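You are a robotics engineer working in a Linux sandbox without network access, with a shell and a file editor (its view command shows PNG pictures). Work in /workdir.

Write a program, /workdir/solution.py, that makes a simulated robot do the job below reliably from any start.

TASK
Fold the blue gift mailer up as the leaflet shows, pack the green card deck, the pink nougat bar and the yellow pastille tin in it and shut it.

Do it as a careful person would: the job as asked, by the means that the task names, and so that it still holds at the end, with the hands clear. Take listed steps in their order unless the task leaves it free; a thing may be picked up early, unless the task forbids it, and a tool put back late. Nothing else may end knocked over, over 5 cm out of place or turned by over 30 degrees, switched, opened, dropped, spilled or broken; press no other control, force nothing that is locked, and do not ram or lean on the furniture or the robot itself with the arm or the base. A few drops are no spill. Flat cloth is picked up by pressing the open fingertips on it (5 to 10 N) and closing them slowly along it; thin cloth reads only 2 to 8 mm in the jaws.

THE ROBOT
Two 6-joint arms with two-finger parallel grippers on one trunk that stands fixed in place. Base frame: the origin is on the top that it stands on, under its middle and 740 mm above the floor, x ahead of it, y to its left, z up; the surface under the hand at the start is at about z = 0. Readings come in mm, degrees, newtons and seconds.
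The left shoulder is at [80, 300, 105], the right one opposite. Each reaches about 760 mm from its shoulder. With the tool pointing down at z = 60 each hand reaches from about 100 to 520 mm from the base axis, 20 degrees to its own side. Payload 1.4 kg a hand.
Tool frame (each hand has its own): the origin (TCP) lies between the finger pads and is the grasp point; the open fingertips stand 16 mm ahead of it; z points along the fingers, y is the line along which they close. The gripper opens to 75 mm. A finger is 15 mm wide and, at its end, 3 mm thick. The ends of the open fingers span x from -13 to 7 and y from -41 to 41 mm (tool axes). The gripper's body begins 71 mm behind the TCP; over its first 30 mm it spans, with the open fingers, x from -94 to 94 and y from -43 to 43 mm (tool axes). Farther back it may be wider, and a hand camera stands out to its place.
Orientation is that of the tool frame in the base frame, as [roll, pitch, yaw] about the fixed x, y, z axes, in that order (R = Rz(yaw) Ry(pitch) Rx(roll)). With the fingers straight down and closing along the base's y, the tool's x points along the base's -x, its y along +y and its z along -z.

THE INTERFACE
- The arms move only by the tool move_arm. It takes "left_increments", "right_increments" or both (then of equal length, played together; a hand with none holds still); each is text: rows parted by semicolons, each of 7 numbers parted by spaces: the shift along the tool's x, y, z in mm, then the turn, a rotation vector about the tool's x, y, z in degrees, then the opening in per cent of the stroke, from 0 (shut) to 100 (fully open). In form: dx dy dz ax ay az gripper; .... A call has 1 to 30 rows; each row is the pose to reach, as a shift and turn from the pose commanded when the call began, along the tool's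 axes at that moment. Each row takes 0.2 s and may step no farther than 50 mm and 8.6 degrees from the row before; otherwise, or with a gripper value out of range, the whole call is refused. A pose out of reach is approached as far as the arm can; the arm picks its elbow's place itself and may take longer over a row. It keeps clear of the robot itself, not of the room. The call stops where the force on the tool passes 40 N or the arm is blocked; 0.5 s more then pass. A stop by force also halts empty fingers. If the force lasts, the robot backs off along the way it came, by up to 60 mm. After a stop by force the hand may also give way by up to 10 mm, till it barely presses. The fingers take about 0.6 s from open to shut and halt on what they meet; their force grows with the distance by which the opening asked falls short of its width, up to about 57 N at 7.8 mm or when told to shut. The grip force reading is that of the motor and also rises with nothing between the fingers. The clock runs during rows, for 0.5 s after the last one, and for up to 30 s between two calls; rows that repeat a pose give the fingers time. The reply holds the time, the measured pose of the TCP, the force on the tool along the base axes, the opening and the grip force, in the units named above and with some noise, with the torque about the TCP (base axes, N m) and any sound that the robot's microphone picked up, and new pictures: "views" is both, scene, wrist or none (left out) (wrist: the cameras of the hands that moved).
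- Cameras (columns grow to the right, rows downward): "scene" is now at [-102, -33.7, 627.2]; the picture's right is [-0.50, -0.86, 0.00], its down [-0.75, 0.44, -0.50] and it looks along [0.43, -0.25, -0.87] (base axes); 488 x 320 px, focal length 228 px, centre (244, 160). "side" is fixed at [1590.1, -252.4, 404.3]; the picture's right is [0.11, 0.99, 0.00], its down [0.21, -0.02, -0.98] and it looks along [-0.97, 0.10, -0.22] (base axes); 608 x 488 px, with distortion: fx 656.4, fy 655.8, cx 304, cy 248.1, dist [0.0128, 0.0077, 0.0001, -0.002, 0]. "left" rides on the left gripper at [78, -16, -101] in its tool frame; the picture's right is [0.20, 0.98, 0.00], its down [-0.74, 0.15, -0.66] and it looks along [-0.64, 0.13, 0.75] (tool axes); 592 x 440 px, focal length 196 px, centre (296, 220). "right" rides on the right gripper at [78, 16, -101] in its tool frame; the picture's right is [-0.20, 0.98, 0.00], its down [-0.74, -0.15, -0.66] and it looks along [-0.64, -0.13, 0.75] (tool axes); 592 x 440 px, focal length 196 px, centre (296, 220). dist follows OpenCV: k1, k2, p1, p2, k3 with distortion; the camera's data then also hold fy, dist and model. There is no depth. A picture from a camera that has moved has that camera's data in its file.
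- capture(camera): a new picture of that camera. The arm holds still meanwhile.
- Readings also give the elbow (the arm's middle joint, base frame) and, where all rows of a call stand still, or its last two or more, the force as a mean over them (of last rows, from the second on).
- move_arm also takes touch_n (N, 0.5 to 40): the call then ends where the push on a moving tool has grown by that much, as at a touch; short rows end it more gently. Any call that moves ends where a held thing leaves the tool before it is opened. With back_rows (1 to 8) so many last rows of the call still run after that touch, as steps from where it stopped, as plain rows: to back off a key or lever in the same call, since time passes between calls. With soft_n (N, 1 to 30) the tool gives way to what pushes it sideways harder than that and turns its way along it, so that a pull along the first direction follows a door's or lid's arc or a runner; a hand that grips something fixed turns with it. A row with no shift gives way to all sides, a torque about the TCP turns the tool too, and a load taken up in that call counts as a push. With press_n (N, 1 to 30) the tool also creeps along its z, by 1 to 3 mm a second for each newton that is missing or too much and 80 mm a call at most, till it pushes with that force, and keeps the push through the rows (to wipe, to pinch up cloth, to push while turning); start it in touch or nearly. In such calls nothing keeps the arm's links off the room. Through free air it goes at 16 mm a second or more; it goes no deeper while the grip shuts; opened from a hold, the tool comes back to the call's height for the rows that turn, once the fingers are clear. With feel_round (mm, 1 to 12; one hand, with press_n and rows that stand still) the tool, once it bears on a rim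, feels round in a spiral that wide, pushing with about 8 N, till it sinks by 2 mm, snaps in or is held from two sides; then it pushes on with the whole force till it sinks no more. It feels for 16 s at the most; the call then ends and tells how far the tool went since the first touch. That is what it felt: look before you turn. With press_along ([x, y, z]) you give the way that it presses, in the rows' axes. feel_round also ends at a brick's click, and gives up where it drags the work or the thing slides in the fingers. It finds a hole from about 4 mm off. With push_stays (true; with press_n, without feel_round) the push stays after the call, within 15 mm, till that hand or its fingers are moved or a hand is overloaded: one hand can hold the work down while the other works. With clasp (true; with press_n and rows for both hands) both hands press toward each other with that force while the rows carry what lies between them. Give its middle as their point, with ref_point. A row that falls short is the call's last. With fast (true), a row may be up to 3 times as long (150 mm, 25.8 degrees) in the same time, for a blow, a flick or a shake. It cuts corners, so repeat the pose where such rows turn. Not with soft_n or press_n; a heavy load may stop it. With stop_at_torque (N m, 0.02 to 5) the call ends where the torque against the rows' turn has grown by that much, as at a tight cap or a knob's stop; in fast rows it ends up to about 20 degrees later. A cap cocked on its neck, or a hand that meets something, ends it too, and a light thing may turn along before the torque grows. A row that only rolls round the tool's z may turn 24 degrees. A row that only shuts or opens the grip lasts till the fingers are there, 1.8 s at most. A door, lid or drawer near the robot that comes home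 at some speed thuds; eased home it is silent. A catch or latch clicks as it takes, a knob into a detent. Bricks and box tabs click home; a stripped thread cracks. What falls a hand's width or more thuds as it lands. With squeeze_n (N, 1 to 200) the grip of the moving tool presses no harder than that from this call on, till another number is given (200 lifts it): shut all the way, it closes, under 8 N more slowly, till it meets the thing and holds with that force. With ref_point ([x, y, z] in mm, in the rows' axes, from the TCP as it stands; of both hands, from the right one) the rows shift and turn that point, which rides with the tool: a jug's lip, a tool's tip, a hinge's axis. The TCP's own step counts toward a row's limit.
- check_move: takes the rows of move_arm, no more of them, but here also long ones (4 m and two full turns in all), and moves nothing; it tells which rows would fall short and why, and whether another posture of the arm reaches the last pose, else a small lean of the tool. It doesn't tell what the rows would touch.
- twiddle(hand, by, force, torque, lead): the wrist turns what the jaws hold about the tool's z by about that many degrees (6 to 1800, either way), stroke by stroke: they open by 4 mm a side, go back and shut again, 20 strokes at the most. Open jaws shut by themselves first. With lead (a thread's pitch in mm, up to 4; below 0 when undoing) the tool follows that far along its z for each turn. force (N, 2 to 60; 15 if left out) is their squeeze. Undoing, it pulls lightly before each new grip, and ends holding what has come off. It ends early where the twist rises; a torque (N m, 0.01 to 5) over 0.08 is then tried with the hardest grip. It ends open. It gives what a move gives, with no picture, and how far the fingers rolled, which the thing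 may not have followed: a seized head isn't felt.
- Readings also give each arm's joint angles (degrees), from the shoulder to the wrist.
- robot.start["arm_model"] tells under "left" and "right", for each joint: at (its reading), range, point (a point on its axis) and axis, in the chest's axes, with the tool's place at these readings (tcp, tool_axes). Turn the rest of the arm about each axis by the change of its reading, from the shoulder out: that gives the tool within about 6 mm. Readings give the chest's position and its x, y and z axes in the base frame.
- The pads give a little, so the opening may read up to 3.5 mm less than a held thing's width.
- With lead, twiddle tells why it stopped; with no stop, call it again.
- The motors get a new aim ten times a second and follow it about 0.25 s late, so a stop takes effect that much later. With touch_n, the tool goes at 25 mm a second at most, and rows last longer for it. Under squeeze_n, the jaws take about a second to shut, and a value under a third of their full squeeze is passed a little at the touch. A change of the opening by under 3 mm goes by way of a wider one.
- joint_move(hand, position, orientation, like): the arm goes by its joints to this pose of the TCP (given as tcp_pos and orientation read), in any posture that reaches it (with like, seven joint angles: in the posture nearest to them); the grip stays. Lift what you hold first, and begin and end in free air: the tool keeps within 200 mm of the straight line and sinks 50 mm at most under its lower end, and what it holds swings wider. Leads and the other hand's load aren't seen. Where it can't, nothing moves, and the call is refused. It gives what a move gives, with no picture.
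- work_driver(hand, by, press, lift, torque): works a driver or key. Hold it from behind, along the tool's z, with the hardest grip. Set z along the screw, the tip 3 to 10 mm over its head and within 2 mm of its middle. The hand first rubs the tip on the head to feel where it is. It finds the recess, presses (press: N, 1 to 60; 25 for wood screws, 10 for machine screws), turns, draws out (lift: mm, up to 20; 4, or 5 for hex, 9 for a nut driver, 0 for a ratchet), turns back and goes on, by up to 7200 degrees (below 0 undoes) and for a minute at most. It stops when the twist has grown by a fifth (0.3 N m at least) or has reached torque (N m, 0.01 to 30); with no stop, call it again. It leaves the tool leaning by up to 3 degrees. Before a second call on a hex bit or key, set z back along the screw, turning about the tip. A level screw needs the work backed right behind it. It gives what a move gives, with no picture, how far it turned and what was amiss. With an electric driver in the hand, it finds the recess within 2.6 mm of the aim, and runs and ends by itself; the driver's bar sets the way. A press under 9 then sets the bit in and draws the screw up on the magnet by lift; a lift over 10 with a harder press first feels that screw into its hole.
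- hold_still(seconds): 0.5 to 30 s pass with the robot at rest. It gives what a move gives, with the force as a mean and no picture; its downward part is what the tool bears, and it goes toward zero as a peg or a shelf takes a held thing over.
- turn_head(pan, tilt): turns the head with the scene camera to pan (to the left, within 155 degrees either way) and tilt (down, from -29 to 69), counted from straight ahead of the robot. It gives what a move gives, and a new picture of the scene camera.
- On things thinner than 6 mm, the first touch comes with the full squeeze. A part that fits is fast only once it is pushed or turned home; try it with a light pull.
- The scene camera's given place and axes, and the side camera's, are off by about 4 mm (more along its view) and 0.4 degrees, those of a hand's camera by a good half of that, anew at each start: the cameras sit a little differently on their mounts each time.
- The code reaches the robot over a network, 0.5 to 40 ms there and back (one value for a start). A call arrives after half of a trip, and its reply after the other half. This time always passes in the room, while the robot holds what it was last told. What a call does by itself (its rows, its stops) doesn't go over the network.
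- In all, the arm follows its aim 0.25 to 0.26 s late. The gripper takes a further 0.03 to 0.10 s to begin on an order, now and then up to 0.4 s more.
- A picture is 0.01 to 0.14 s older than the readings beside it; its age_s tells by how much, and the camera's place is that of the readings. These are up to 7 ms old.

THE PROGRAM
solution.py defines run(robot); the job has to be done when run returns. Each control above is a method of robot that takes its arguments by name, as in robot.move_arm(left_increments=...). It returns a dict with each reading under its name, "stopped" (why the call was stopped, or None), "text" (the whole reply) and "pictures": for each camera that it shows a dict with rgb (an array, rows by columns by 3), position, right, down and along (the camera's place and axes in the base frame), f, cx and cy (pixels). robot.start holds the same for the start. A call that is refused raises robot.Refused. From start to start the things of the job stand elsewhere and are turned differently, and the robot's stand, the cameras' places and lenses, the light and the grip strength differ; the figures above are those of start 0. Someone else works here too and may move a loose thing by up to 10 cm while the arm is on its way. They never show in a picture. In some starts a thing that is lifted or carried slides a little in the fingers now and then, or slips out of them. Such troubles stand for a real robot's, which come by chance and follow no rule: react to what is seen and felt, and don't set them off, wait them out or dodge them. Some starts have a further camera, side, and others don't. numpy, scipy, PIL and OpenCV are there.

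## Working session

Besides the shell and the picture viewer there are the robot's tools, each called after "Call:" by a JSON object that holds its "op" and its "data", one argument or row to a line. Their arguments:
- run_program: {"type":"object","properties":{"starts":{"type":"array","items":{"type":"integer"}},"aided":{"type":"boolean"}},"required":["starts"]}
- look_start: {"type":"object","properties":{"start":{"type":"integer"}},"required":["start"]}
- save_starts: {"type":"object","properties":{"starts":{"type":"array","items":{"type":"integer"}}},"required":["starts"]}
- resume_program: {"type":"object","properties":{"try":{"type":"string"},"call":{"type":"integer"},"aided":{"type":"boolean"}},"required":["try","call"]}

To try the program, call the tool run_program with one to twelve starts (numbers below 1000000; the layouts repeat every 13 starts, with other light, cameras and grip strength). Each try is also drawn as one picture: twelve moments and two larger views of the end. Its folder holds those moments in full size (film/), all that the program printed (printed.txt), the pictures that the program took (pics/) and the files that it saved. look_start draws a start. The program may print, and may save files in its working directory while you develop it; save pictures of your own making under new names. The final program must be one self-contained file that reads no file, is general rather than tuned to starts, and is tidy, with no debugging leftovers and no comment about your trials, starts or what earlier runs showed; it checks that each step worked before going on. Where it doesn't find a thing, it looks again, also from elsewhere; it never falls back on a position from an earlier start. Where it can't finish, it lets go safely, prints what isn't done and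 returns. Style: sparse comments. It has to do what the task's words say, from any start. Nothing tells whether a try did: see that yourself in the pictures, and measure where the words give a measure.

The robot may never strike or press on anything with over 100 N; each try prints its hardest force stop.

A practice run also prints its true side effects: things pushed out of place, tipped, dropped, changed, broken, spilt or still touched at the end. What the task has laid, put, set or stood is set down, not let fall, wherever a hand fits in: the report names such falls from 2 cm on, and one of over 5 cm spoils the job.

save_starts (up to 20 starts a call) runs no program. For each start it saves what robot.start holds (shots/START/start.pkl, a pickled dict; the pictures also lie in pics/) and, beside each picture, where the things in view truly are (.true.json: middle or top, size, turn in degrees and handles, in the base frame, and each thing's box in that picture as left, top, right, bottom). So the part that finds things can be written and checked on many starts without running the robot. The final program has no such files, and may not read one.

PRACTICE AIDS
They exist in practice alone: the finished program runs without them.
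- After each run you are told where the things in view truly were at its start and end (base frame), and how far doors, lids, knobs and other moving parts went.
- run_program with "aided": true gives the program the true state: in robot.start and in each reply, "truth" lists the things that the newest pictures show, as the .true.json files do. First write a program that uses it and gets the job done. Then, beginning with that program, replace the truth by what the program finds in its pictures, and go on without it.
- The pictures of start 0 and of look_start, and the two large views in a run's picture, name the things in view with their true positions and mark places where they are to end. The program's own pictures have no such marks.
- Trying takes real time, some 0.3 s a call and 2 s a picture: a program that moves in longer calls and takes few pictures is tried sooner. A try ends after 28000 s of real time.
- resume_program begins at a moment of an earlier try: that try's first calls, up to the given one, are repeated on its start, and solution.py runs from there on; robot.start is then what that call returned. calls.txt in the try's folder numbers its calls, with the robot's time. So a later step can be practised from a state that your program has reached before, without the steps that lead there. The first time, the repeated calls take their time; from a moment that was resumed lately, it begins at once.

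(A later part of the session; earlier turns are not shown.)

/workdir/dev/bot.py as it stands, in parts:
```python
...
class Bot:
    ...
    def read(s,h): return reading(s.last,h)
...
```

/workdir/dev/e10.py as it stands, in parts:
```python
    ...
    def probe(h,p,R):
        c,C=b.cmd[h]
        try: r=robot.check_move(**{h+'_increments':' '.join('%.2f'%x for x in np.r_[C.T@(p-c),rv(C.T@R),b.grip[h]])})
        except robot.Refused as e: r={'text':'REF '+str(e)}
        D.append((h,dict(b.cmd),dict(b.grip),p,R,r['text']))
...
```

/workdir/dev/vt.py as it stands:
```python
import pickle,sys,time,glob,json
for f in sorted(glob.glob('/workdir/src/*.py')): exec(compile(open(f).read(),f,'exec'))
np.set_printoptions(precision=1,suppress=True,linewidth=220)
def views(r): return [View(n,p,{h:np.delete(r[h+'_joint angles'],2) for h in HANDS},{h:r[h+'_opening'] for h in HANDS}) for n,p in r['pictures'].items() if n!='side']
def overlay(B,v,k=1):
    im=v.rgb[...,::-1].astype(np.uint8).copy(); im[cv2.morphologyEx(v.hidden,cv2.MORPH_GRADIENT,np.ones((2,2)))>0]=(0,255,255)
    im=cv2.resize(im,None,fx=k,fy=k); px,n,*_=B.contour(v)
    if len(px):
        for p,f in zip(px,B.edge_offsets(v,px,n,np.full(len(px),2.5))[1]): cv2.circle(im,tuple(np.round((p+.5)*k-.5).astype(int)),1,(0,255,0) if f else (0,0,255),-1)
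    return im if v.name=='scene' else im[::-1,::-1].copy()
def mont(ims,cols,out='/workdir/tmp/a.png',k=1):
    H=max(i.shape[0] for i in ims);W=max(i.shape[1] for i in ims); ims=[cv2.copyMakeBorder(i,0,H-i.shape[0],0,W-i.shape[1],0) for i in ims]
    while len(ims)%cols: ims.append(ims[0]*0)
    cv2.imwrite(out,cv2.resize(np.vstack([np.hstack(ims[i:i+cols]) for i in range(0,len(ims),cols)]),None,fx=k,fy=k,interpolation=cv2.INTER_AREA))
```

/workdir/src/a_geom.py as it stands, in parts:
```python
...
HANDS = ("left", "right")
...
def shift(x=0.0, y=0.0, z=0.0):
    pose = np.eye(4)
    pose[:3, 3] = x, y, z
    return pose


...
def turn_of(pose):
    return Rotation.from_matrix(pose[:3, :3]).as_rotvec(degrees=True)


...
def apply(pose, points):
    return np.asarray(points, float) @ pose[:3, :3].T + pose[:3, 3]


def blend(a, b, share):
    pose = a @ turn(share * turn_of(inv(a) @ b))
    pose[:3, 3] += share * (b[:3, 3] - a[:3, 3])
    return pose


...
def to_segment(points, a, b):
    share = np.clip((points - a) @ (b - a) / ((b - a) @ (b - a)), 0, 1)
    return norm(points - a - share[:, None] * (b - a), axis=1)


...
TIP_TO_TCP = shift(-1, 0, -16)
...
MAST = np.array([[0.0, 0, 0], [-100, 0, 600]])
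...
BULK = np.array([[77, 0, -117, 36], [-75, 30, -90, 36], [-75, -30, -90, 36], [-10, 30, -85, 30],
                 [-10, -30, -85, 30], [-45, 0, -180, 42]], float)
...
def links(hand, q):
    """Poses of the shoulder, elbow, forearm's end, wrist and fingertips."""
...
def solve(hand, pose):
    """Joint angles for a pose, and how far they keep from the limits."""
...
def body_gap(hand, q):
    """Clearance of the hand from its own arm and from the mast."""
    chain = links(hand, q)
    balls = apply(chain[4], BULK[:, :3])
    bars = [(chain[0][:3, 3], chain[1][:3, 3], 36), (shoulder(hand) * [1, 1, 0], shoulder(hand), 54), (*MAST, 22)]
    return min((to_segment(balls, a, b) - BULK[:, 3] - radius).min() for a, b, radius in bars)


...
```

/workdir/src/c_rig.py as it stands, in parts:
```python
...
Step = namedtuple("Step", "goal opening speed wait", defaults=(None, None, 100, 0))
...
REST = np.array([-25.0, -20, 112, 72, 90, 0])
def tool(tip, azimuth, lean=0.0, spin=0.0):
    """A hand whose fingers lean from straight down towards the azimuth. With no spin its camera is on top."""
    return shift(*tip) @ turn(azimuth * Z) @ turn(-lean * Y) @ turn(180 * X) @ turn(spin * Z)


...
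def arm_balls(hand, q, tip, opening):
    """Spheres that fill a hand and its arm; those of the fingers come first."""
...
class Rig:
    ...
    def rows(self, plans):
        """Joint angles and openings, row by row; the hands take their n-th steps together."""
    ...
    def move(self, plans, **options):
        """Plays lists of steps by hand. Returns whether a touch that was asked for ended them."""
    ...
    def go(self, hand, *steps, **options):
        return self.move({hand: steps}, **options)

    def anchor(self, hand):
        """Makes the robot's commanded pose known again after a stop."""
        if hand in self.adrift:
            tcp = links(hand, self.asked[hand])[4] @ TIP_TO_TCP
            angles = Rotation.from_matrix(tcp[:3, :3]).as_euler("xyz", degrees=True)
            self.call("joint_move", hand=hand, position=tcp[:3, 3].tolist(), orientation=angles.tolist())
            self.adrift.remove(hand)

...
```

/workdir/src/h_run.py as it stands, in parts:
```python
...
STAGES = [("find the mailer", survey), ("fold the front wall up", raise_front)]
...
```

View /workdir/start0/pics/000_side.png

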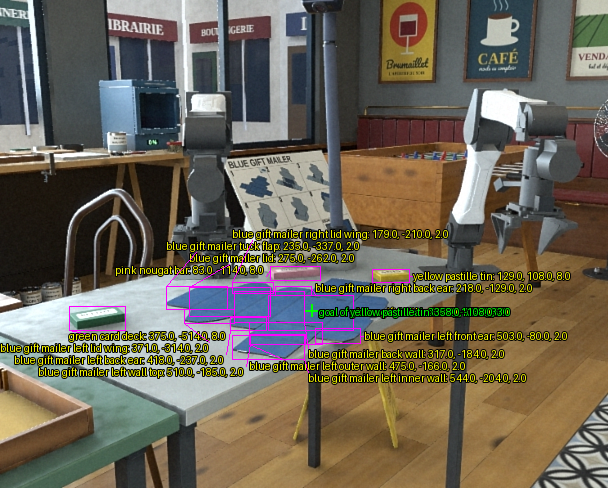

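```bash
cd /workdir && cat > dev/t7.py <<'E'
exec(open('/workdir/dev/vt.py').read())
import re
S=[];OK=[]
for f in glob.glob('/workdir/runs/01[26]_start*/probe.pkl'):
  for h,cmd,grip,p,R,t in pickle.load(open(f,'rb')):
    A=shift(*cmd[h][0]);A[:3,:3]=cmd[h][1];B=shift(*p);B[:3,:3]=R
    if "robot's body" in t:
        mm,dg=map(float,re.search(r'short by ([\d.]+) mm and ([\d.]+)',t).groups())
        s=1-mm/norm((A-B)[:3,3]); T=blend(A,B,s)@inv(TIP_TO_TCP); q,m=solve(h,T); S.append((h,q,grip[h],abs(dg-(1-s)*norm(turn_of(inv(A)@B))),m))
    elif 'every row' in t:
        for s in(.5,.75,1): OK.append((h,solve(h,blend(A,B,s)@inv(TIP_TO_TCP))[0],grip[h]))
S+=[('right',np.array([85.3,1.7,118.3,52.2,89.8,-3.9]),0,0,9),('left',np.array([108.5,-14.3,132.9,59,89.8,108.2]),35,0,9)]
if __name__=='__main__':
  print(len(S),len(OK))
  for h,q,g,e,m in S:
    C=links(h,q); b=apply(C[4],BULK[:,:3]); d=to_segment(b,*MAST)-BULK[:,3]-22
    if d.min()<60: print(h[0],q,'e%.0f m%.0f'%(e,m),'gap %.0f'%body_gap(h,q),d,'tip',C[4][:3,3],'wr',C[3][:3,3])
E
python dev/t7.py
```

```text
85 582
r [ 78.5 -15.3 134.8  35.6  81.   27.1] e0 m40 gap 36 [ 90.3  60.  107.   36.4  90.1  96.7] tip [ 64.5 -33.1  47.2] wr [104.8 -80.3 224.4]
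r [ 86.8  -4.4 100.8  63.9  82.6  18.1] e1 m24 gap 13 [70.3 41.5 86.9 12.6 68.2 66.5] tip [ 39.3  -3.4 148.2] wr [ 75.3 -25.6 331.1]
r [ 76.2  14.  100.   77.3  64.7  11.9] e0 m11 gap 31 [ 79.5  57.7  93.4  30.9  80.2 108.5] tip [ 33.8 -43.8  94.8] wr [135.5   8.4 243.8]
r [ 87.9   4.6 114.7  64.3 100.6 -41.1] e0 m24 gap 12 [162.1  11.7  55.   77.9 105.4  44.5] tip [130.9 -67.4  55.6] wr [ 70.1 -20.6 226.9]
r [107.  -28.6 138.6  25.  131.  -38.3] e0 m36 gap -5 [150.6  -5.2  24.7  59.9  85.4  55.3] tip [119.5 -13.9 147.7] wr [   2.5 -111.8  257.1]
r [100.2  -0.2 121.8  43.2 138.9 -33.3] e0 m39 gap -10 [128.2  11.2  53.2  61.   90.   -9.8] tip [163.6  -8.4 112.6] wr [ 10.7 -25.8 220.1]
r [105.1 -18.7 138.5  39.4 124.5 -30.4] e0 m36 gap 6 [161.6   6.1  22.4  75.4  87.4  46.9] tip [121.5 -59.2  74.2] wr [   6.9 -103.1  216.3]
r [103.   -9.4 118.6  66.6 108.9 -17.6] e0 m21 gap -5 [149.9  -4.6  19.7  66.   79.5  24.8] tip [ 84.4 -86.   97.1] wr [  7.4 -72.6 267.9]
r [ 99.3 -18.8 135.3  38.2 101.1 -69.3] e0 m40 gap -14 [142.8  14.  -13.9  66.7  55.5  45.5] tip [ 91.9 -20.3  71.1] wr [ 25.8 -90.2 232.3]
r [106.  -21.5 150.    0.8 135.3 -82.8] e0 m25 gap -6 [142.4   2.3  -5.9  71.3  63.   39.1] tip [137.5  14.3 133.1] wr [  2.2 -98.4 198.4]
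r [ 92.6   1.9 104.7  66.9 104.2  56.2] e0 m21 gap 3 [14.2 57.  84.   3.  47.4 29.6] tip [ 55.6 -14.4  95.7] wr [ 46.9 -11.2 283.2]
r [101.3  -0.2 119.4  52.8 131.7  68.3] e0 m35 gap -8 [10.6 44.  70.9  1.5 44.3 -8.4] tip [93.8 -8.9 63.9] wr [  6.7 -32.7 228.5]
r [ 96.1   3.3 111.6  70.7 115.9  72.8] e0 m17 gap 7 [24.3 54.2 84.6  7.4 56.  12.1] tip [ 74.7 -52.8  65.5] wr [ 30.7 -26.1 246.1]
r [107.4  -9.2 100.7  80.7 108.7  74.1] e0 m7 gap -3 [73.6 10.9 60.8 -3.3 55.  25.5] tip [  2.8 -58.7 159.4] wr [-10.  -76.5 345.9]
r [ 95.6  20.2 109.6  55.5 134.2  10.5] e0 m32 gap -0 [69.3 46.2 87.7 32.9 82.1 -0.5] tip [153.8 -15.2  36.6] wr [ 27.7  29.4 168.4]
r [ 90.3   3.3 103.1  71.4  97.4 111.6] e0 m6 gap -19 [-18.9  82.5  68.3  34.8   9.2  40.9] tip [40.6 13.8 98.1] wr [ 58.7 -10.  283.4]
r [124.7 -11.6 115.3  71.7 131.3 -17.2] e0 m16 gap -19 [136.3  19.4 -19.4  66.4  47.1  51.4] tip [ 57.8 -67.6 159.1] wr [ -68.  -114.9  290.2]
r [107.9 -21.5 139.3  58.2 120.  -17. ] e0 m30 gap 15 [200.4  52.2  50.7 121.2 120.9  77.5] tip [ 114.6 -134.9   61.6] wr [   6.9 -135.3  215.5]
r [ 97.4  -1.2 121.5  53.8 110.  -63.1] e0 m34 gap -0 [142.3  -0.2   4.   68.   69.9   9.4] tip [125.7 -29.6  64.4] wr [ 26.  -38.3 223.3]
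r [123.7 -15.9 138.8  68.7 118.1 -39.5] e1 m19 gap 36 [168.1 110.   52.9 141.5  93.6  93.6] tip [  92.8 -148.9   66.4] wr [ -35.  -157.8  203.8]
r [100.5  -1.7 106.1  69.  115.7   3.1] e0 m19 gap -7 [107.1  -6.7  50.6  24.8  72.7   2.6] tip [ 90.6 -42.9 123.3] wr [ 10.2 -31.7 292.7]
r [104.3 -17.8 134.8  43.5 134.5 -43.4] e0 m40 gap 21 [169.   21.4  30.1  92.5  96.9  43. ] tip [152.  -54.8 115.9] wr [  8.2 -97.1 228.9]
r [ 85.2 -20.8 159.1 -25.4 106.3  41.1] e0 m16 gap 2 [  2.4  78.8 117.1  37.1  76.7  79.4] tip [112.3  54.5  77.3] wr [ 76.8 -98.7 179.9]
r [ 94.4   2.  110.3  68.1  94.9 -67.2] e0 m20 gap -3 [142.3  -3.3  -1.7  62.8  63.4  19.4] tip [ 96.8 -37.   79.5] wr [ 38.6 -22.7 257.5]
r [ 88.2   2.  114.9  72.6 126.3  91.3] e0 m15 gap 2 [  1.6 118.7 133.4  70.1  92.7  50.1] tip [139.  -67.2  67.1] wr [ 68.4 -37.3 238.5]
r [ 92.3   0.6 114.7  56.  104.1  -1.4] e0 m32 gap 11 [104.3  10.7  68.8  25.8  80.5  26.5] tip [ 94.7 -35.   64.4] wr [ 48.6 -19.2 245.7]
r [ 98.4   5.9 113.8  84.  114.3  54.4] e0 m4 gap 10 [98.3 34.1 86.1 42.6 94.2 10.3] tip [  77.2 -132.5   75.2] wr [ 21.9 -42.8 230.6]
r [ 89.5  -2.4 120.   53.9 102.1  23.3] e0 m34 gap 23 [86.4 34.2 87.  22.6 82.4 42.4] tip [ 83.2 -49.4  49.4] wr [ 62.5 -35.4 235.5]
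r [ 87.  -22.8 126.3  53.5 122.5 105.5] e0 m12 gap -12 [-11.8 142.3 145.2  88.7  89.1  90.1] tip [135.7 -24.4 123.3] wr [  70.3 -101.5  281.5]
r [ 96.8   6.6 115.8  79.3 109.2 -72. ] e0 m9 gap 12 [149.9  49.9  12.7 101.   79.   12.4] tip [137.2 -98.7  76.3] wr [ 29.  -39.7 218. ]
r [102.8 -10.8 122.4  56.9 108.7 -55.3] e1 m31 gap -11 [140.7   6.  -11.3  66.5  58.9  22.4] tip [ 97.7 -42.8  95.2] wr [  8.1 -70.6 257.8]
r [100.7  -5.9 123.3  60.5 115.9 -25.3] e0 m28 gap 1 [152.    0.9  27.7  72.   86.9  19.3] tip [117.  -79.6  77.5] wr [ 15.2 -63.5 234.4]
r [ 99.8 -14.3 134.5  56.3 105.9 -68.9] e1 m32 gap 15 [164.2  61.6  15.4 109.5  79.1  54.4] tip [116.  -92.3  51.2] wr [  25.9 -101.6  215.6]
r [ 90.6   0.   99.8  69.9  94.4 -41.1] e0 m18 gap -0 [145.3  -0.1  54.2  55.8  92.8  44.7] tip [100.6 -15.6 131.1] wr [ 57.1 -15.  313.8]
r [109.7 -24.1 149.6  18.6 124.8 -54.4] e1 m25 gap -10 [146.3   8.9  -9.7  65.4  59.9  59.2] tip [104.2 -25.2  72.7] wr [  -3.9 -121.3  192.5]
r [ 98.6   0.6 128.3  37.7 137.5 -87.4] e1 m31 gap -1 [132.4  32.7  24.1  92.8  83.4  -1.4] tip [180.3   8.4 102.1] wr [ 20.1 -34.8 190.1]
r [100.9  -0.7 118.8  39.7 139.3   6.1] e1 m39 gap -16 [ 73.2  33.5  70.4  26.6  76.1 -15.7] tip [137.3  14.3 107.7] wr [  5.5 -15.9 238. ]
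r [ 85.3   1.7 118.3  52.2  89.8  -3.9] e0 m9 gap 21 [111.   21.   78.8  32.1  86.9  56.2] tip [ 83.7 -40.8  38.4] wr [ 82.9 -20.9 225.1]
l [108.5 -14.3 132.9  59.   89.8 108.2] e0 m9 gap 26 [87.8 84.4 29.7 84.5 25.6 49.3] tip [-52.  101.9  41. ] wr [ -4.  108.7 222.4]
```

```bash
cd /workdir && cat > dev/t8.py <<'E'
__name__='x'; exec(open('/workdir/dev/t7.py').read())
from scipy.optimize import least_squares
def balls(h,q,g): return arm_balls(h,q,links(h,q)[4],g*.75)[:-6]
Sm=[(h,q,g) for h,q,g,e,m in S if (to_segment(apply(links(h,q)[4],BULK[:,:3]),*MAST)-BULK[:,3]-22).min()<40]
BS=np.array([balls(*s) for s in Sm]); BO=np.array([balls(*s) for s in OK])
def gap(p,B,w=False):
    P=B.reshape(-1,4); d1=to_segment(P[:,:3],np.array([p[0],p[1],0]),np.array([p[2],p[1],600]))-p[3]
    d2=norm(np.maximum(abs(P[:,:3]-[p[4],p[1],0])-abs(p[5:8]),0),axis=1)-p[8]
    d=(np.minimum(d1,d2)-P[:,3]).reshape(len(B),-1)
    if w: return d.min(1),d.argmin(1),(d1<d2).reshape(len(B),-1)[np.arange(len(B)),d.argmin(1)]
    return d.min(1)
rng=np.random.default_rng(0); R=[]
for k in range(30):
    p0=np.array([0,0,-150,35,0,30,30,40,25.])+rng.normal(0,1,9)*[15,1,40,8,15,15,15,30,8]
    r=least_squares(lambda p:np.r_[gap(p,BS),np.minimum(gap(p,BO),0),p[1]],p0,loss='soft_l1',f_scale=4); R.append((r.cost,r.x))
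R.sort(key=lambda r:r[0])
for c,x in R[:6]: print(round(c),x)
for s,g,i,m in zip(Sm,*gap(R[0][1],BS,True)): print('%.0f'%g,i,m,balls(*s)[i],end=' | ')
E
python dev/t8.py
```

```text
291 [  40.5   -0.7 -172.3   14.4   27.     6.1   80.   121.5  -13.6]
330 [  39.1   -0.3 -157.9   11.3   36.8   14.3   78.2  113.7  -13.4]
333 [  39.7    0.  -158.6   11.3   40.6   24.    71.2  110.6  -13.3]
377 [  40.2    1.4 -185.3   18.4 -103.4  160.6   74.1  144.6  -24.4]
387 [  47.7   -0.3 -175.6   11.6  -18.9   70.1   92.8  145.7  -24.7]
613 [  53.9   -5.5 -214.6   16.2   -0.1   59.7  121.1  -16.3   22.4]
2 0 True [ 34.4 -14.8  63.    4. ] | 2 0 True [  4.1   6.9 160.3   4. ] | 1 1 True [ 11.5 -20.  122.5   8. ] | -0 10 False [ 30.2 -30.2 114.9  14. ] | 5 10 True [  0.3 -26.9 173.5  14. ] | 2 36 True [  8.  -26.9 222.4  35. ] | -0 9 False [ 23.2 -68.  100.1  14. ] | 11 24 True [ -4.5 -43.1 176.   20. ] | -2 22 True [  9.  -20.8 166.3  20. ] | -2 24 False [ 22.  -36.2 126.3  20. ] | 6 1 False [ 32.1  18.1 110.5   8. ] | -1 33 True [ 27.5  -4.3 137.1  20. ] | -0 7 False [ 32.5  -4.  119.4  14. ] | 2 7 True [-35.5 -30.3 228.6  14. ] | 3 36 True [ 25.1  29.4 171.   35. ] | 3 38 True [-17.9  25.1 224.1  15. ] | 0 21 True [-20.3 -18.  239.6  14. ] | -3 23 True [ 24.2 -13.6 133.   20. ] | 2 9 True [ 11.6  -2.5 173.7  14. ] | -0 10 False [ 29.3 -58.2 118.2  14. ] | 3 38 False [ 37.  -62.   92.2  15. ] | -1 23 True [ 14.  -12.  167.7  20. ] | -7 39 True [ -1.8 -36.2 116.9  28. ] | -0 7 False [ 31.8 -40.1 120.   14. ] | 0 7 False [ 20.4 -79.5 107.3  14. ] | -0 7 False [ 28.9 -32.7 111.4  14. ] | -9 39 True [  4.3  -9.  199.1  28. ] | -5 22 False [ 34.8 -39.8 120.9  20. ] | -1 22 True [ 10.6 -11.2 180.9  20. ] | -0 9 False [ 21.9 -67.2 112.2  14. ] | -0 21 False [ 27.4 -36.8 115.5  14. ] | 8 10 True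 [  5.6  -0.2 207.2  14. ] | -0 30 False [ 32.7 -86.8 115.5  20. ] | 6 36 True [ 17.5 -35.8 192.5  35. ] | -2 36 True [  2.9 -17.4 240.2  35. ] | 21 33 False [ 57.1 -44.4 133.6  20. ] | 2 21 False [ 30.2  81.4 119.5  14. ] | 
```

View /workdir/runs/015_start3/film/11_94s.png

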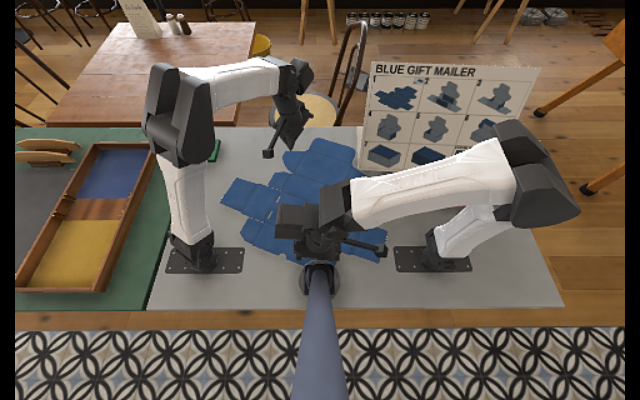

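```bash
cd /workdir && cat > dev/p1.py <<'E'


def probing(rig):
    import pickle
    rig.move({hand: [Step(np.r_[rig.asked[hand][0], REST[1:]], 0, 200), Step(REST, speed=200)] for hand in HANDS})
    for hand in HANDS: rig.anchor(hand)
    D=[]
    def probe(tag,h,poses):
        if min(solve(h,p)[1] for p in poses)<1: return
        back=inv(links(h,rig.asked[h])[4]@TIP_TO_TCP); rows=[]
        for p in poses:
            c=back@p@TIP_TO_TCP; rows.append(' '.join('%.2f'%v for v in(*c[:3,3],*turn_of(c),0)))
        try: t=rig.robot.check_move(**{h+'_increments':'; '.join(rows)})['text']
        except rig.robot.Refused as e: t='REF '+str(e)
        D.append((tag,h,poses,t))
    try:
        h='right'
        rig.go(h,Step(np.array([70.,-20,100,70,90,0]),speed=200))
        for x,y in itertools.product(range(-60,101,20),(-150,-120,-90,-60,-30)):
            for spin in(90,-90):
                probe(('down',x,y,spin),h,[tool((x,y,z),90,10,180+spin) for z in(150,5)])
        for x,z in itertools.product(range(-100,81,15),(30,60,80,100,120,140,180,240)):
            probe(('side',x,z),h,[tool((x,y,z),90,50,180) for y in(-70,40)])
        for y,z,spin in itertools.product(range(-120,61,30),(5,40,90),(90,-90,0)):
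            probe(('front',y,z,spin),h,[tool((x,y,z),90,8,180+spin) for x in(180,0)])
    finally: pickle.dump(D,open('probe2.pkl','wb'))
STAGES[:]=[('probe',probing)]
E
./mk 0 0 x=dev/p1.py
```

```text
(no output)
```

Call:
{"op": "run_program", "data": {
  "starts": [3],
  "aided": true
}}

```text
start 3: the program ran to its end; ended at 8 s after 260 calls; force stops 0; side effects: none; picture: runs/016_start3/film.png
truly, at the start (base frame, mm): blue gift mailer middle [184.0, 52.0, 2.0], turned -112.0 degrees; green card deck middle [422.0, 190.0, 8.0], turned 55.0 degrees; blue gift mailer inside top [188.0, 50.0, 3.0], turned -112.0 degrees; pink nougat bar middle [229.0, -412.0, 8.0], turned 85.0 degrees; yellow pastille tin middle [254.0, -214.0, 8.0], turned 125.0 degrees; mailer leaflet middle [428.0, -342.0, 133.0], turned -94.0 degrees; blue gift mailer left inner wall middle [262.0, 246.0, 2.0], turned to 0.0 degrees (shut 90.0, open 0.0); blue gift mailer left wall top middle [248.0, 209.0, 2.0], turned to 0.0 degrees (shut 90.0, open 0.0); blue gift mailer right lid wing middle [309.0, -116.0, 2.0], turned to 0.0 degrees (shut 90.0, open 0.0); blue gift mailer left back ear middle [309.0, 124.0, 2.0], turned to 0.0 degrees (shut 90.0, open 0.0); blue gift mailer left outer wall middle [233.0, 172.0, 2.0], turned to -0.0 degrees (shut 90.0, open 0.0); blue gift mailer left lid wing middle [391.0, 86.0, 2.0], turned to 0.0 degrees (shut 90.0, open 0.0); blue gift mailer right back ear middle [224.0, -87.0, 2.0], turned to 0.0 degrees (shut 90.0, open 0.0); blue gift mailer right inner wall middle [106.0, -142.0, 2.0], turned to 0.0 degrees (shut 90.0, open 0.0); blue gift mailer right wall top middle [121.0, -106.0, 2.0], turned to 0.0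 degrees (shut 90.0, open 0.0); blue gift mailer left front ear middle [144.0, 191.0, 2.0], turned to -0.0 degrees (shut 90.0, open 0.0)
truly, at the end (base frame, mm): blue gift mailer middle [184.0, 52.0, 2.0], turned -112.0 degrees; green card deck middle [422.0, 190.0, 8.0], turned 55.0 degrees; blue gift mailer inside top [188.0, 50.0, 3.0], turned -112.0 degrees; pink nougat bar middle [229.0, -412.0, 8.0], turned 85.0 degrees; yellow pastille tin middle [254.0, -214.0, 8.0], turned 125.0 degrees; blue gift mailer left inner wall middle [262.0, 246.0, 2.0], turned to 0.0 degrees (shut 90.0, open 0.0); blue gift mailer right outer wall middle [136.0, -69.0, 2.0], turned to -0.0 degrees (shut 90.0, open 0.0); blue gift mailer left wall top middle [248.0, 209.0, 2.0], turned to 0.0 degrees (shut 90.0, open 0.0); blue gift mailer right wall top middle [121.0, -106.0, 2.0], turned to 0.0 degrees (shut 90.0, open 0.0); blue gift mailer right front ear middle [59.0, -21.0, 2.0], turned to -0.0 degrees (shut 90.0, open 0.0); blue gift mailer right inner wall middle [106.0, -142.0, 2.0], turned to 0.0 degrees (shut 90.0, open 0.0); blue gift mailer right back ear middle [224.0, -87.0, 2.0], turned to 0.0 degrees (shut 90.0, open 0.0); blue gift mailer left outer wall middle [233.0, 172.0, 2.0], turned to -0.0 degrees (shut 90.0, open 0.0); blue gift mailer left front ear middle [144.0, 191.0, 2.0], turned to -0.0 degrees (shut 90.0, open 0.0); blue gift mailer front wall middle [101.0, 85.0, 2.0], turned to -0.0 degrees (shut 90.0, open 0.0); blue gift mailer back wall middle [268.0, 18.0, 2.0], turned to -0.0 degrees (shut 90.0, open 0.0)
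truly, parts that move: blue gift mailer left inner wall turns from 90 (shut) to 0 (open) degrees: 0 at the start, 0 to 0 on the way, 0 at the end; blue gift mailer left wall top turns from 90 (shut) to 0 (open) degrees: 0 at the start, 0 to 0 on the way, 0 at the end; blue gift mailer right lid wing turns from 90 (shut) to 0 (open) degrees: 0 at the start, 0 to 0 on the way, 0 at the end; blue gift mailer left back ear turns from 90 (shut) to 0 (open) degrees: 0 at the start, 0 to 0 on the way, 0 at the end; blue gift mailer left outer wall turns from 90 (shut) to 0 (open) degrees: -0 at the start, -0 to -0 on the way, -0 at the end; blue gift mailer left lid wing turns from 90 (shut) to 0 (open) degrees: 0 at the start, 0 to 0 on the way, 0 at the end; blue gift mailer right back ear turns from 90 (shut) to 0 (open) degrees: 0 at the start, 0 to 0 on the way, 0 at the end; blue gift mailer right inner wall turns from 90 (shut) to 0 (open) degrees: 0 at the start, 0 to 0 on the way, 0 at the end
```

```bash
cd /workdir && cat > dev/t9.py <<'E'
__name__='x'; exec(open('/workdir/dev/t7.py').read())
for tag,h,P,t in pickle.load(open('/workdir/runs/016_start3/probe2.pkl','rb')):
    m=re.search(r'\(row (\d): ([^;]*); short by ([\d.]+) mm',t)
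    if not m: OK+=[(h,solve(h,blend(*P,s))[0],0) for s in np.linspace(0,1,6)]; r='ok' if 'every' in t else t[:60]
    elif m[1]=='1': r='r1'
    else:
        s=1-float(m[3])/norm((P[0]-P[1])[:3,3]); T=blend(*P,s); r=str(T[:3,3].round())+('' if 'body' in m[2] else m[2]); S.append((h,solve(h,T)[0],0,0,9)); OK+=[(h,solve(h,blend(*P,s*k))[0],0) for k in (0,.5,.9)]
    if len(sys.argv)>1 and r!='r1': print(*tag,r,end=' | ')
E
python dev/t9.py 1
```

```text
down -60 -150 -90 ok | down -60 -120 90 ok | down -60 -120 -90 ok | down -60 -90 90 ok | down -60 -90 -90 ok | down -40 -150 90 ok | down -40 -150 -90 ok | down -40 -120 90 ok | down -40 -120 -90 ok | down -40 -90 90 ok | down -40 -90 -90 ok | down -40 -60 90 [-40. -60.  88.] | down -20 -150 90 ok | down -20 -150 -90 ok | down -20 -120 90 ok | down -20 -120 -90 ok | down -20 -90 90 ok | down -20 -90 -90 ok | down -20 -60 90 [-20. -60.  14.] | down -20 -30 90 [-20. -30. 133.] | down 0 -150 90 ok | down 0 -150 -90 ok | down 0 -120 90 ok | down 0 -120 -90 ok | down 0 -90 90 ok | down 0 -90 -90 ok | down 0 -60 90 ok | down 0 -30 90 [  0. -30.  94.] | down 20 -150 90 ok | down 20 -150 -90 ok | down 20 -120 90 ok | down 20 -120 -90 ok | down 20 -90 90 ok | down 20 -90 -90 ok | down 20 -60 90 ok | down 20 -30 90 [ 20. -30.  93.] | down 40 -150 90 ok | down 40 -150 -90 ok | down 40 -120 90 ok | down 40 -120 -90 ok | down 40 -90 90 ok | down 40 -90 -90 ok | down 40 -60 90 ok | down 40 -60 -90 [ 40. -60. 124.] | down 40 -30 90 [ 40. -30.  51.] | down 60 -150 90 ok | down 60 -150 -90 ok | down 60 -120 90 ok | down 60 -120 -90 ok | down 60 -90 90 ok | down 60 -90 -90 ok | down 60 -60 90 ok | down 60 -60 -90 [ 60. -60.  52.] | down 60 -30 90 ok | down 60 -30 -90 [ 60. -30. 150.] | down 80 -150 90 ok | down 80 -150 -90 ok | down 80 -120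 90 ok | down 80 -120 -90 ok | down 80 -90 90 ok | down 80 -90 -90 ok | down 80 -60 90 ok | down 80 -60 -90 ok | down 80 -30 90 ok | down 80 -30 -90 [ 80. -30. 102.] | down 100 -150 90 ok | down 100 -150 -90 ok | down 100 -120 90 ok | down 100 -120 -90 ok | down 100 -90 90 ok | down 100 -90 -90 ok | down 100 -60 90 ok | down 100 -60 -90 ok | down 100 -30 90 ok | down 100 -30 -90 [100. -30.  49.] | side -100 30 ok | side -100 60 ok | side -100 80 ok | side -100 100 [-100.   -8.  100.] | side -100 120 [-100.  -16.  120.] | side -100 140 [-100.  -20.  140.] | side -100 180 [-100.  -26.  180.] | side -100 240 [-100.  -28.  240.] | side -85 30 ok | side -85 60 [-85. -11.  60.] | side -85 80 [-85. -17.  80.] | side -85 100 [-85. -21. 100.] | side -85 120 [-85. -23. 120.] | side -85 140 [-85. -26. 140.] | side -85 180 [-85. -28. 180.] | side -85 240 [-85. -28. 240.] | side -70 30 [-70. -16.  30.] | side -70 60 [-70. -20.  60.] | side -70 80 [-70. -25.  80.] | side -70 100 [-70. -26. 100.] | side -70 120 [-70. -28. 120.] | side -70 140 [-70. -28. 140.] | side -70 180 [-70. -28. 180.] | side -70 240 [-70. -28. 240.] | side -55 30 [-55. -22.  30.] | side -55 60 [-55. -28.  60.] | side -55 80 [-55. -28.  80.] | side -55 100 [-55. -28. 100.] | side -55 120 [-55. -28. 120.] | side -55 140 [-55. -28. 140.] | side -55 180 [-55. -28. 180.] | side -55 240 [-55. -25. 240.] | side -40 30 [-40. -43.  30.] | side -40 60 [-40. -28.  60.] | side -40 80 [-40. -28.  80.] | side -40 100 [-40. -28. 100.] | side -40 120 [-40. -28. 120.] | side -40 140 [-40. -27. 140.] | side -40 180 [-40. -24. 180.] | side -40 240 [-40. -21. 240.] | side -25 30 [-25. -53.  30.] | side -25 60 [-25. -30.  60.] | side -25 80 [-25. -30.  80.] | side -25 100 [-25. -28. 100.] | side -25 120 [-25. -26. 120.] | side -25 140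 [-25. -24. 140.] | side -25 180 [-25. -23. 180.] | side -25 240 [-25.  26. 240.] | side -10 30 [-10. -58.  30.] | side -10 60 [-10. -37.  60.] | side -10 80 [-10. -37.  80.] | side -10 100 [-10. -24. 100.] | side -10 120 [-10. -24. 120.] | side -10 140 [-10. -23. 140.] | side -10 180 [-10.  -9. 180.] | side -10 240 ok | side 5 30 [  5. -58.  30.] | side 5 60 [  5. -38.  60.] | side 5 80 [  5. -38.  80.] | side 5 100 [  5. -24. 100.] | side 5 120 [  5. -18. 120.] | side 5 140 [  5.  -7. 140.] | side 5 180 ok | side 5 240 ok | side 20 60 [ 20. -32.  60.] | side 20 80 [ 20. -32.  80.] | side 20 100 [ 20. -24. 100.] | side 20 120 [ 20.  31. 120.] | side 20 140 ok | side 20 180 ok | side 20 240 ok | side 35 60 [ 35. -12.  60.] | side 35 80 [35. -7. 80.] | side 35 100 ok | side 35 120 ok | side 35 140 ok | side 35 180 ok | side 35 240 ok | side 50 100 ok | side 50 120 ok | side 50 140 ok | side 50 180 ok | side 50 240 ok | side 65 120 ok | side 65 140 ok | side 65 180 ok | side 65 240 ok | side 80 120 ok | side 80 140 ok | side 80 180 ok | side 80 240 ok | front -120 5 90 ok | front -120 5 -90 ok | front -120 5 0 [  97. -120.    5.] | front -120 40 90 ok | front -120 40 -90 ok | front -120 40 0 [  12. -120.   40.] | front -120 90 90 ok | front -120 90 -90 ok | front -120 90 0 ok | front -90 5 90 ok | front -90 5 -90 [ 37. -90.   5.] | front -90 5 0 [ 66. -90.   5.] | front -90 40 90 ok | front -90 40 -90 [ 29. -90.  40.] | front -90 40 0 [ 42. -90.  40.] | front -90 90 90 ok | front -90 90 -90 [ 13. -90.  90.] | front -90 90 0 [ 24. -90.  90.] | front -60 5 90 ok | front -60 5 -90 [ 94. -60.   5.] | front -60 5 0 [ 66. -60.   5.] | front -60 40 90 ok | front -60 40 -90 [ 65. -60.  40.] | front -60 40 0 [ 49. -60.  40.] | front -60 90 90 ok | front -60 90 -90 [ 52. -60.  90.]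 | front -60 90 0 [ 30. -60.  90.] | front -30 5 90 [ 92. -30.   5.] | front -30 5 -90 [129. -30.   5.] | front -30 5 0 [ 70. -30.   5.] | front -30 40 90 [ 79. -30.  40.] | front -30 40 -90 [106. -30.  40.] | front -30 40 0 [ 54. -30.  40.] | front -30 90 90 [ 62. -30.  90.] | front -30 90 -90 [ 88. -30.  90.] | front -30 90 0 [ 30. -30.  90.] | front 0 5 90 [110.   0.   5.] | front 0 5 -90 [130.   0.   5.] | front 0 5 0 [70.  0.  5.] | front 0 40 90 [97.  0. 40.] | front 0 40 -90 [110.   0.  40.] | front 0 40 0 [58.  0. 40.] | front 0 90 90 [80.  0. 90.] | front 0 90 -90 [94.  0. 90.] | front 0 90 0 [36.  0. 90.] | front 30 5 90 [86. 30.  5.] | front 30 5 -90 [130.  30.   5.] | front 30 5 0 [67. 30.  5.] | front 30 40 90 [73. 30. 40.] | front 30 40 -90 [112.  30.  40.] | front 30 40 0 [54. 30. 40.] | front 30 90 90 [55. 30. 90.] | front 30 90 -90 [94. 30. 90.] | front 30 90 0 [26. 30. 90.] | front 60 5 90 [41. 60.  5.] | front 60 5 -90 [122.  60.   5.] | front 60 5 0 [35. 60.  5.] | front 60 40 90 [10. 60. 40.] | front 60 40 -90 [99. 60. 40.] | front 60 40 0 [14. 60. 40.] | front 60 90 90 ok | front 60 90 -90 [83. 60. 90.] | front 60 90 0 ok | 
```

```bash
cd /workdir && cat > dev/t8.py <<'E'
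__name__='x'; exec(open('/workdir/dev/t9.py').read())
from scipy.optimize import least_squares
def balls(h,q,g): return arm_balls(h,q,links(h,q)[4],g*.75)[:-6]
Sm=[(h,q,g) for h,q,g,e,m in S if (to_segment(balls(h,q,g)[:,:3],*MAST)-balls(h,q,g)[:,3]).min()<75 and abs(links(h,q)[4][1,3])<130]
BS=np.array([balls(*s) for s in Sm]); BO=np.array([balls(*s) for s in OK]); BO=BO[[to_segment(b[:,:3],*MAST).min()<150 for b in BO]]
def gap(p,B,w=False):
    P=B.reshape(-1,4); D=np.array([to_segment(P[:,:3],np.array([p[0],0,0]),np.array([p[1],0,600]))-p[2],
      to_segment(P[:,:3],np.array([p[3],0,0]),np.array([p[4],0,600]))-p[2], to_segment(P[:,:3],np.array([p[5],0,0]),np.array([p[5],0,p[6]]))-p[7],norm(P[:,:3]-[0,0,p[8]],axis=1)-p[9]])
    d=(D.min(0)-P[:,3]).reshape(len(B),-1)
    if w: return d.min(1),d.argmin(1),D.argmin(0).reshape(len(B),-1)[np.arange(len(B)),d.argmin(1)]
    return d.min(1)
rng=np.random.default_rng(0); R=[]
for k in range(6):
    p0=np.array([10,-150,26,-40,-180,0,60,36,0,62.])+rng.normal(0,4,10)
    r=least_squares(lambda p:np.r_[gap(p,BS),np.minimum(gap(p,BO),0)],p0,loss='soft_l1',f_scale=2); R.append((r.cost,r.x))
R.sort(key=lambda r:r[0])
for c,x in R[:3]: print(round(c),x)
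G=gap(R[0][1],BS,True); print(len(Sm),np.percentile(G[0],[0,5,25,50,75,95,100]),np.sort(gap(R[0][1],BO))[:10])
for s,g,i,m in zip(Sm,*G):
    if g>5: T=links(*s[:2])[4]; print('%.0f'%g,i,m,balls(*s)[i],'tip',T[:3,3],'camdir',T[:3,0],s[2],'foot in hand',apply(inv(T),[0,0,75]))
E
python dev/t8.py
```

```text
1445 [  30.5 -182.6   21.4   30.9 -183.5   -1.3   79.9   36.    16.2   58.2]
1445 [  30.6 -182.6   21.4   29.6 -180.6   -1.1   80.1   35.9   16.6   57.9]
1446 [  29.9 -181.    21.5   29.  -179.3   -1.1   80.2   35.8   15.5   58.5]
157 [-16.1  -9.6  -0.8   1.2   2.7  10.5  37.2] [-12.9 -12.8 -12.8 -12.6 -12.6 -12.4 -11.1 -11.  -10.7 -10.6]
6 10 2 [ 30.2 -30.2 114.9  14. ] tip [130.9 -67.4  55.6] camdir [ 0.6 -0.8  0.2] 99.86666666666667 foot in hand [-129.6   55.1  -47.3]
10 10 2 [  3.7 -53.4 108.   14. ] tip [121.5 -59.2  74.2] camdir [ 0.6 -0.8 -0. ] 99.86666666666667 foot in hand [-123.1   45.4  -32.4]
9 24 1 [ -4.5 -43.1 176.   20. ] tip [ 84.4 -86.   97.1] camdir [ 0.5 -0.9  0. ] 99.86666666666667 foot in hand [-117.1   35.2    7.7]
26 10 2 [ 29.3 -58.2 118.2  14. ] tip [152.  -54.8 115.9] camdir [ 0.7 -0.7  0.2] 100.0 foot in hand [-150.8   55.1  -44.6]
10 24 1 [ 14.8 -40.  140.1  20. ] tip [117.  -79.6  77.5] camdir [ 0.5 -0.8  0.2] 100.0 foot in hand [-130.    41.2  -38.2]
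9 21 2 [ 27.4 -36.8 115.5  14. ] tip [116.  -92.3  51.2] camdir [ 0.9 -0.2  0.2] 100.0 foot in hand [-124.4  -71.8  -43.4]
10 10 1 [  5.6  -0.2 207.2  14. ] tip [100.6 -15.6 131.1] camdir [ 0.7 -0.7 -0.1] 100.0 foot in hand [-73.6  74.7  50.3]
7 36 1 [ 17.5 -35.8 192.5  35. ] tip [180.3   8.4 102.1] camdir [ 0.7 -0.1  0.7] 100.0 foot in hand [-144.2   -5.3 -111.7]
28 27 2 [ 57.8   2.2 140.   20. ] tip [ 83.7 -40.8  38.4] camdir [-0.  -1.  -0.1] 0 foot in hand [-44.2  84.1 -31.4]
37 20 2 [  6.   81.2 110.9  14. ] tip [-52.  101.9  41. ] camdir [-1.  0.  0.] 35 foot in hand [ -52.  -102.9  -30.9]
10 33 1 [-31.  -50.9 186.1  20. ] tip [-40. -60.  88.] camdir [-1.  0. -0.] 0 foot in hand [-40.   56.8  23.2]
10 22 0 [-39.  -50.9 222.1  20. ] tip [ 40. -60. 124.] camdir [1. 0. 0.] 0 foot in hand [-40.  -50.6  58.7]
10 22 1 [-19.  -50.9 150.1  20. ] tip [ 60. -60.  52.] camdir [1. 0. 0.] 0 foot in hand [-60.  -63.1 -12.2]
14 24 1 [-14.  -55.  145.1  20. ] tip [  12. -120.   40.] camdir [ 0.  -1.  -0.1] 0 foot in hand [-123.7   12.   -18. ]
25 28 2 [  5.  -77.5 102.7  20. ] tip [ 37. -90.   5.] camdir [ 1. -0.  0.] 0 foot in hand [-37.  -98.9 -56.8]
36 12 3 [ 25.  -90.2  56.1   8. ] tip [ 29. -90.  40.] camdir [ 1. -0.  0.] 0 foot in hand [-29.  -94.  -22.1]
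36 25 0 [-43.  -77.5 187.7  20. ] tip [ 13. -90.  90.] camdir [ 1. -0.  0.] 0 foot in hand [-13.  -87.   27.4]
6 22 1 [-14.  -47.5 137.7  20. ] tip [ 65. -60.  40.] camdir [ 1. -0. -0.] 0 foot in hand [-65.  -64.3 -26.3]
7 22 1 [-27.  -47.5 187.7  20. ] tip [ 52. -60.  90.] camdir [ 1. -0.  0.] 0 foot in hand [-52.  -57.3  23.2]
```

```bash
cd /workdir && ls runs/016_start3 runs/016_start3/film runs/011_start3/pics | head -80; rm -f tmp/a.png; python - <<'E'
import cv2
a=cv2.imread('/workdir/runs/015_start3/film.png'); print(a.shape)
h,w=a.shape[:2]; cv2.imwrite('/workdir/tmp/a.png',a[int(h*.55):])
E
```

```text
runs/011_start3/pics:
048_scene.json
048_scene.png
053_scene.json
053_scene.png
056_scene.json
056_scene.png
059_scene.json
059_scene.png
060_scene.json
060_scene.png
061_scene.json
061_scene.png
062_scene.json
062_scene.png
063_scene.json
063_scene.png
064_scene.json
064_scene.png
065_scene.json
065_scene.png
066_scene.json
066_scene.png
068_scene.json
068_scene.png

runs/016_start3:
calls.txt
film
film.png
log.pkl
out.txt
pics
printed.txt
probe2.pkl
solution.py
state1.pkl

runs/016_start3/film:
00_0s.png
01_0s.png
02_0s.png
03_7s.png
04_7s.png
05_7s.png
06_7s.png
07_7s.png
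08_7s.png
09_8s.png
10_8s.png
11_8s.png
(1000, 1280, 3)
```

View /workdir/tmp/a.png

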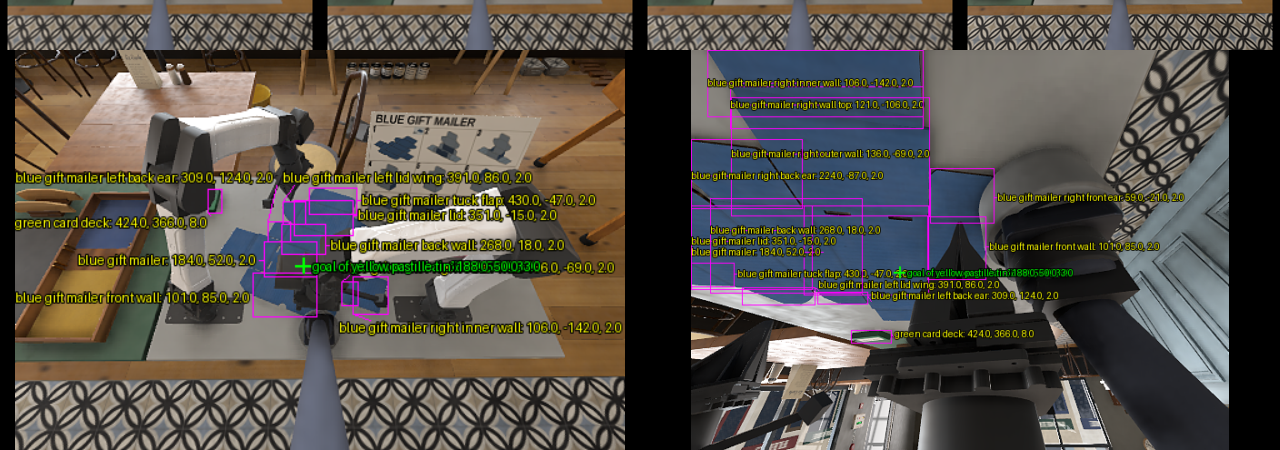

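```bash
cd /workdir && rm -f tmp/a.png; python - <<'E'
import cv2,numpy as np
a=cv2.imread('/workdir/runs/015_start3/film/11_94s.png')[190:290,260:400]
b=cv2.imread('/workdir/runs/015_start3/film.png')[550+270:550+430,850:1074]
c=cv2.imread('/workdir/runs/016_start3/film.png')[600:,640:1200]
d=cv2.imread('/workdir/runs/016_start3/film/11_8s.png')[:,40:600]
f=lambda x:cv2.resize(cv2.convertScaleAbs(x,alpha=1.8),(560,400),interpolation=cv2.INTER_CUBIC)
cv2.imwrite('/workdir/tmp/a.png',np.vstack([np.hstack([f(a),f(b)]),np.hstack([f(c),f(d)])]))
E
```

```text
(no output)
```

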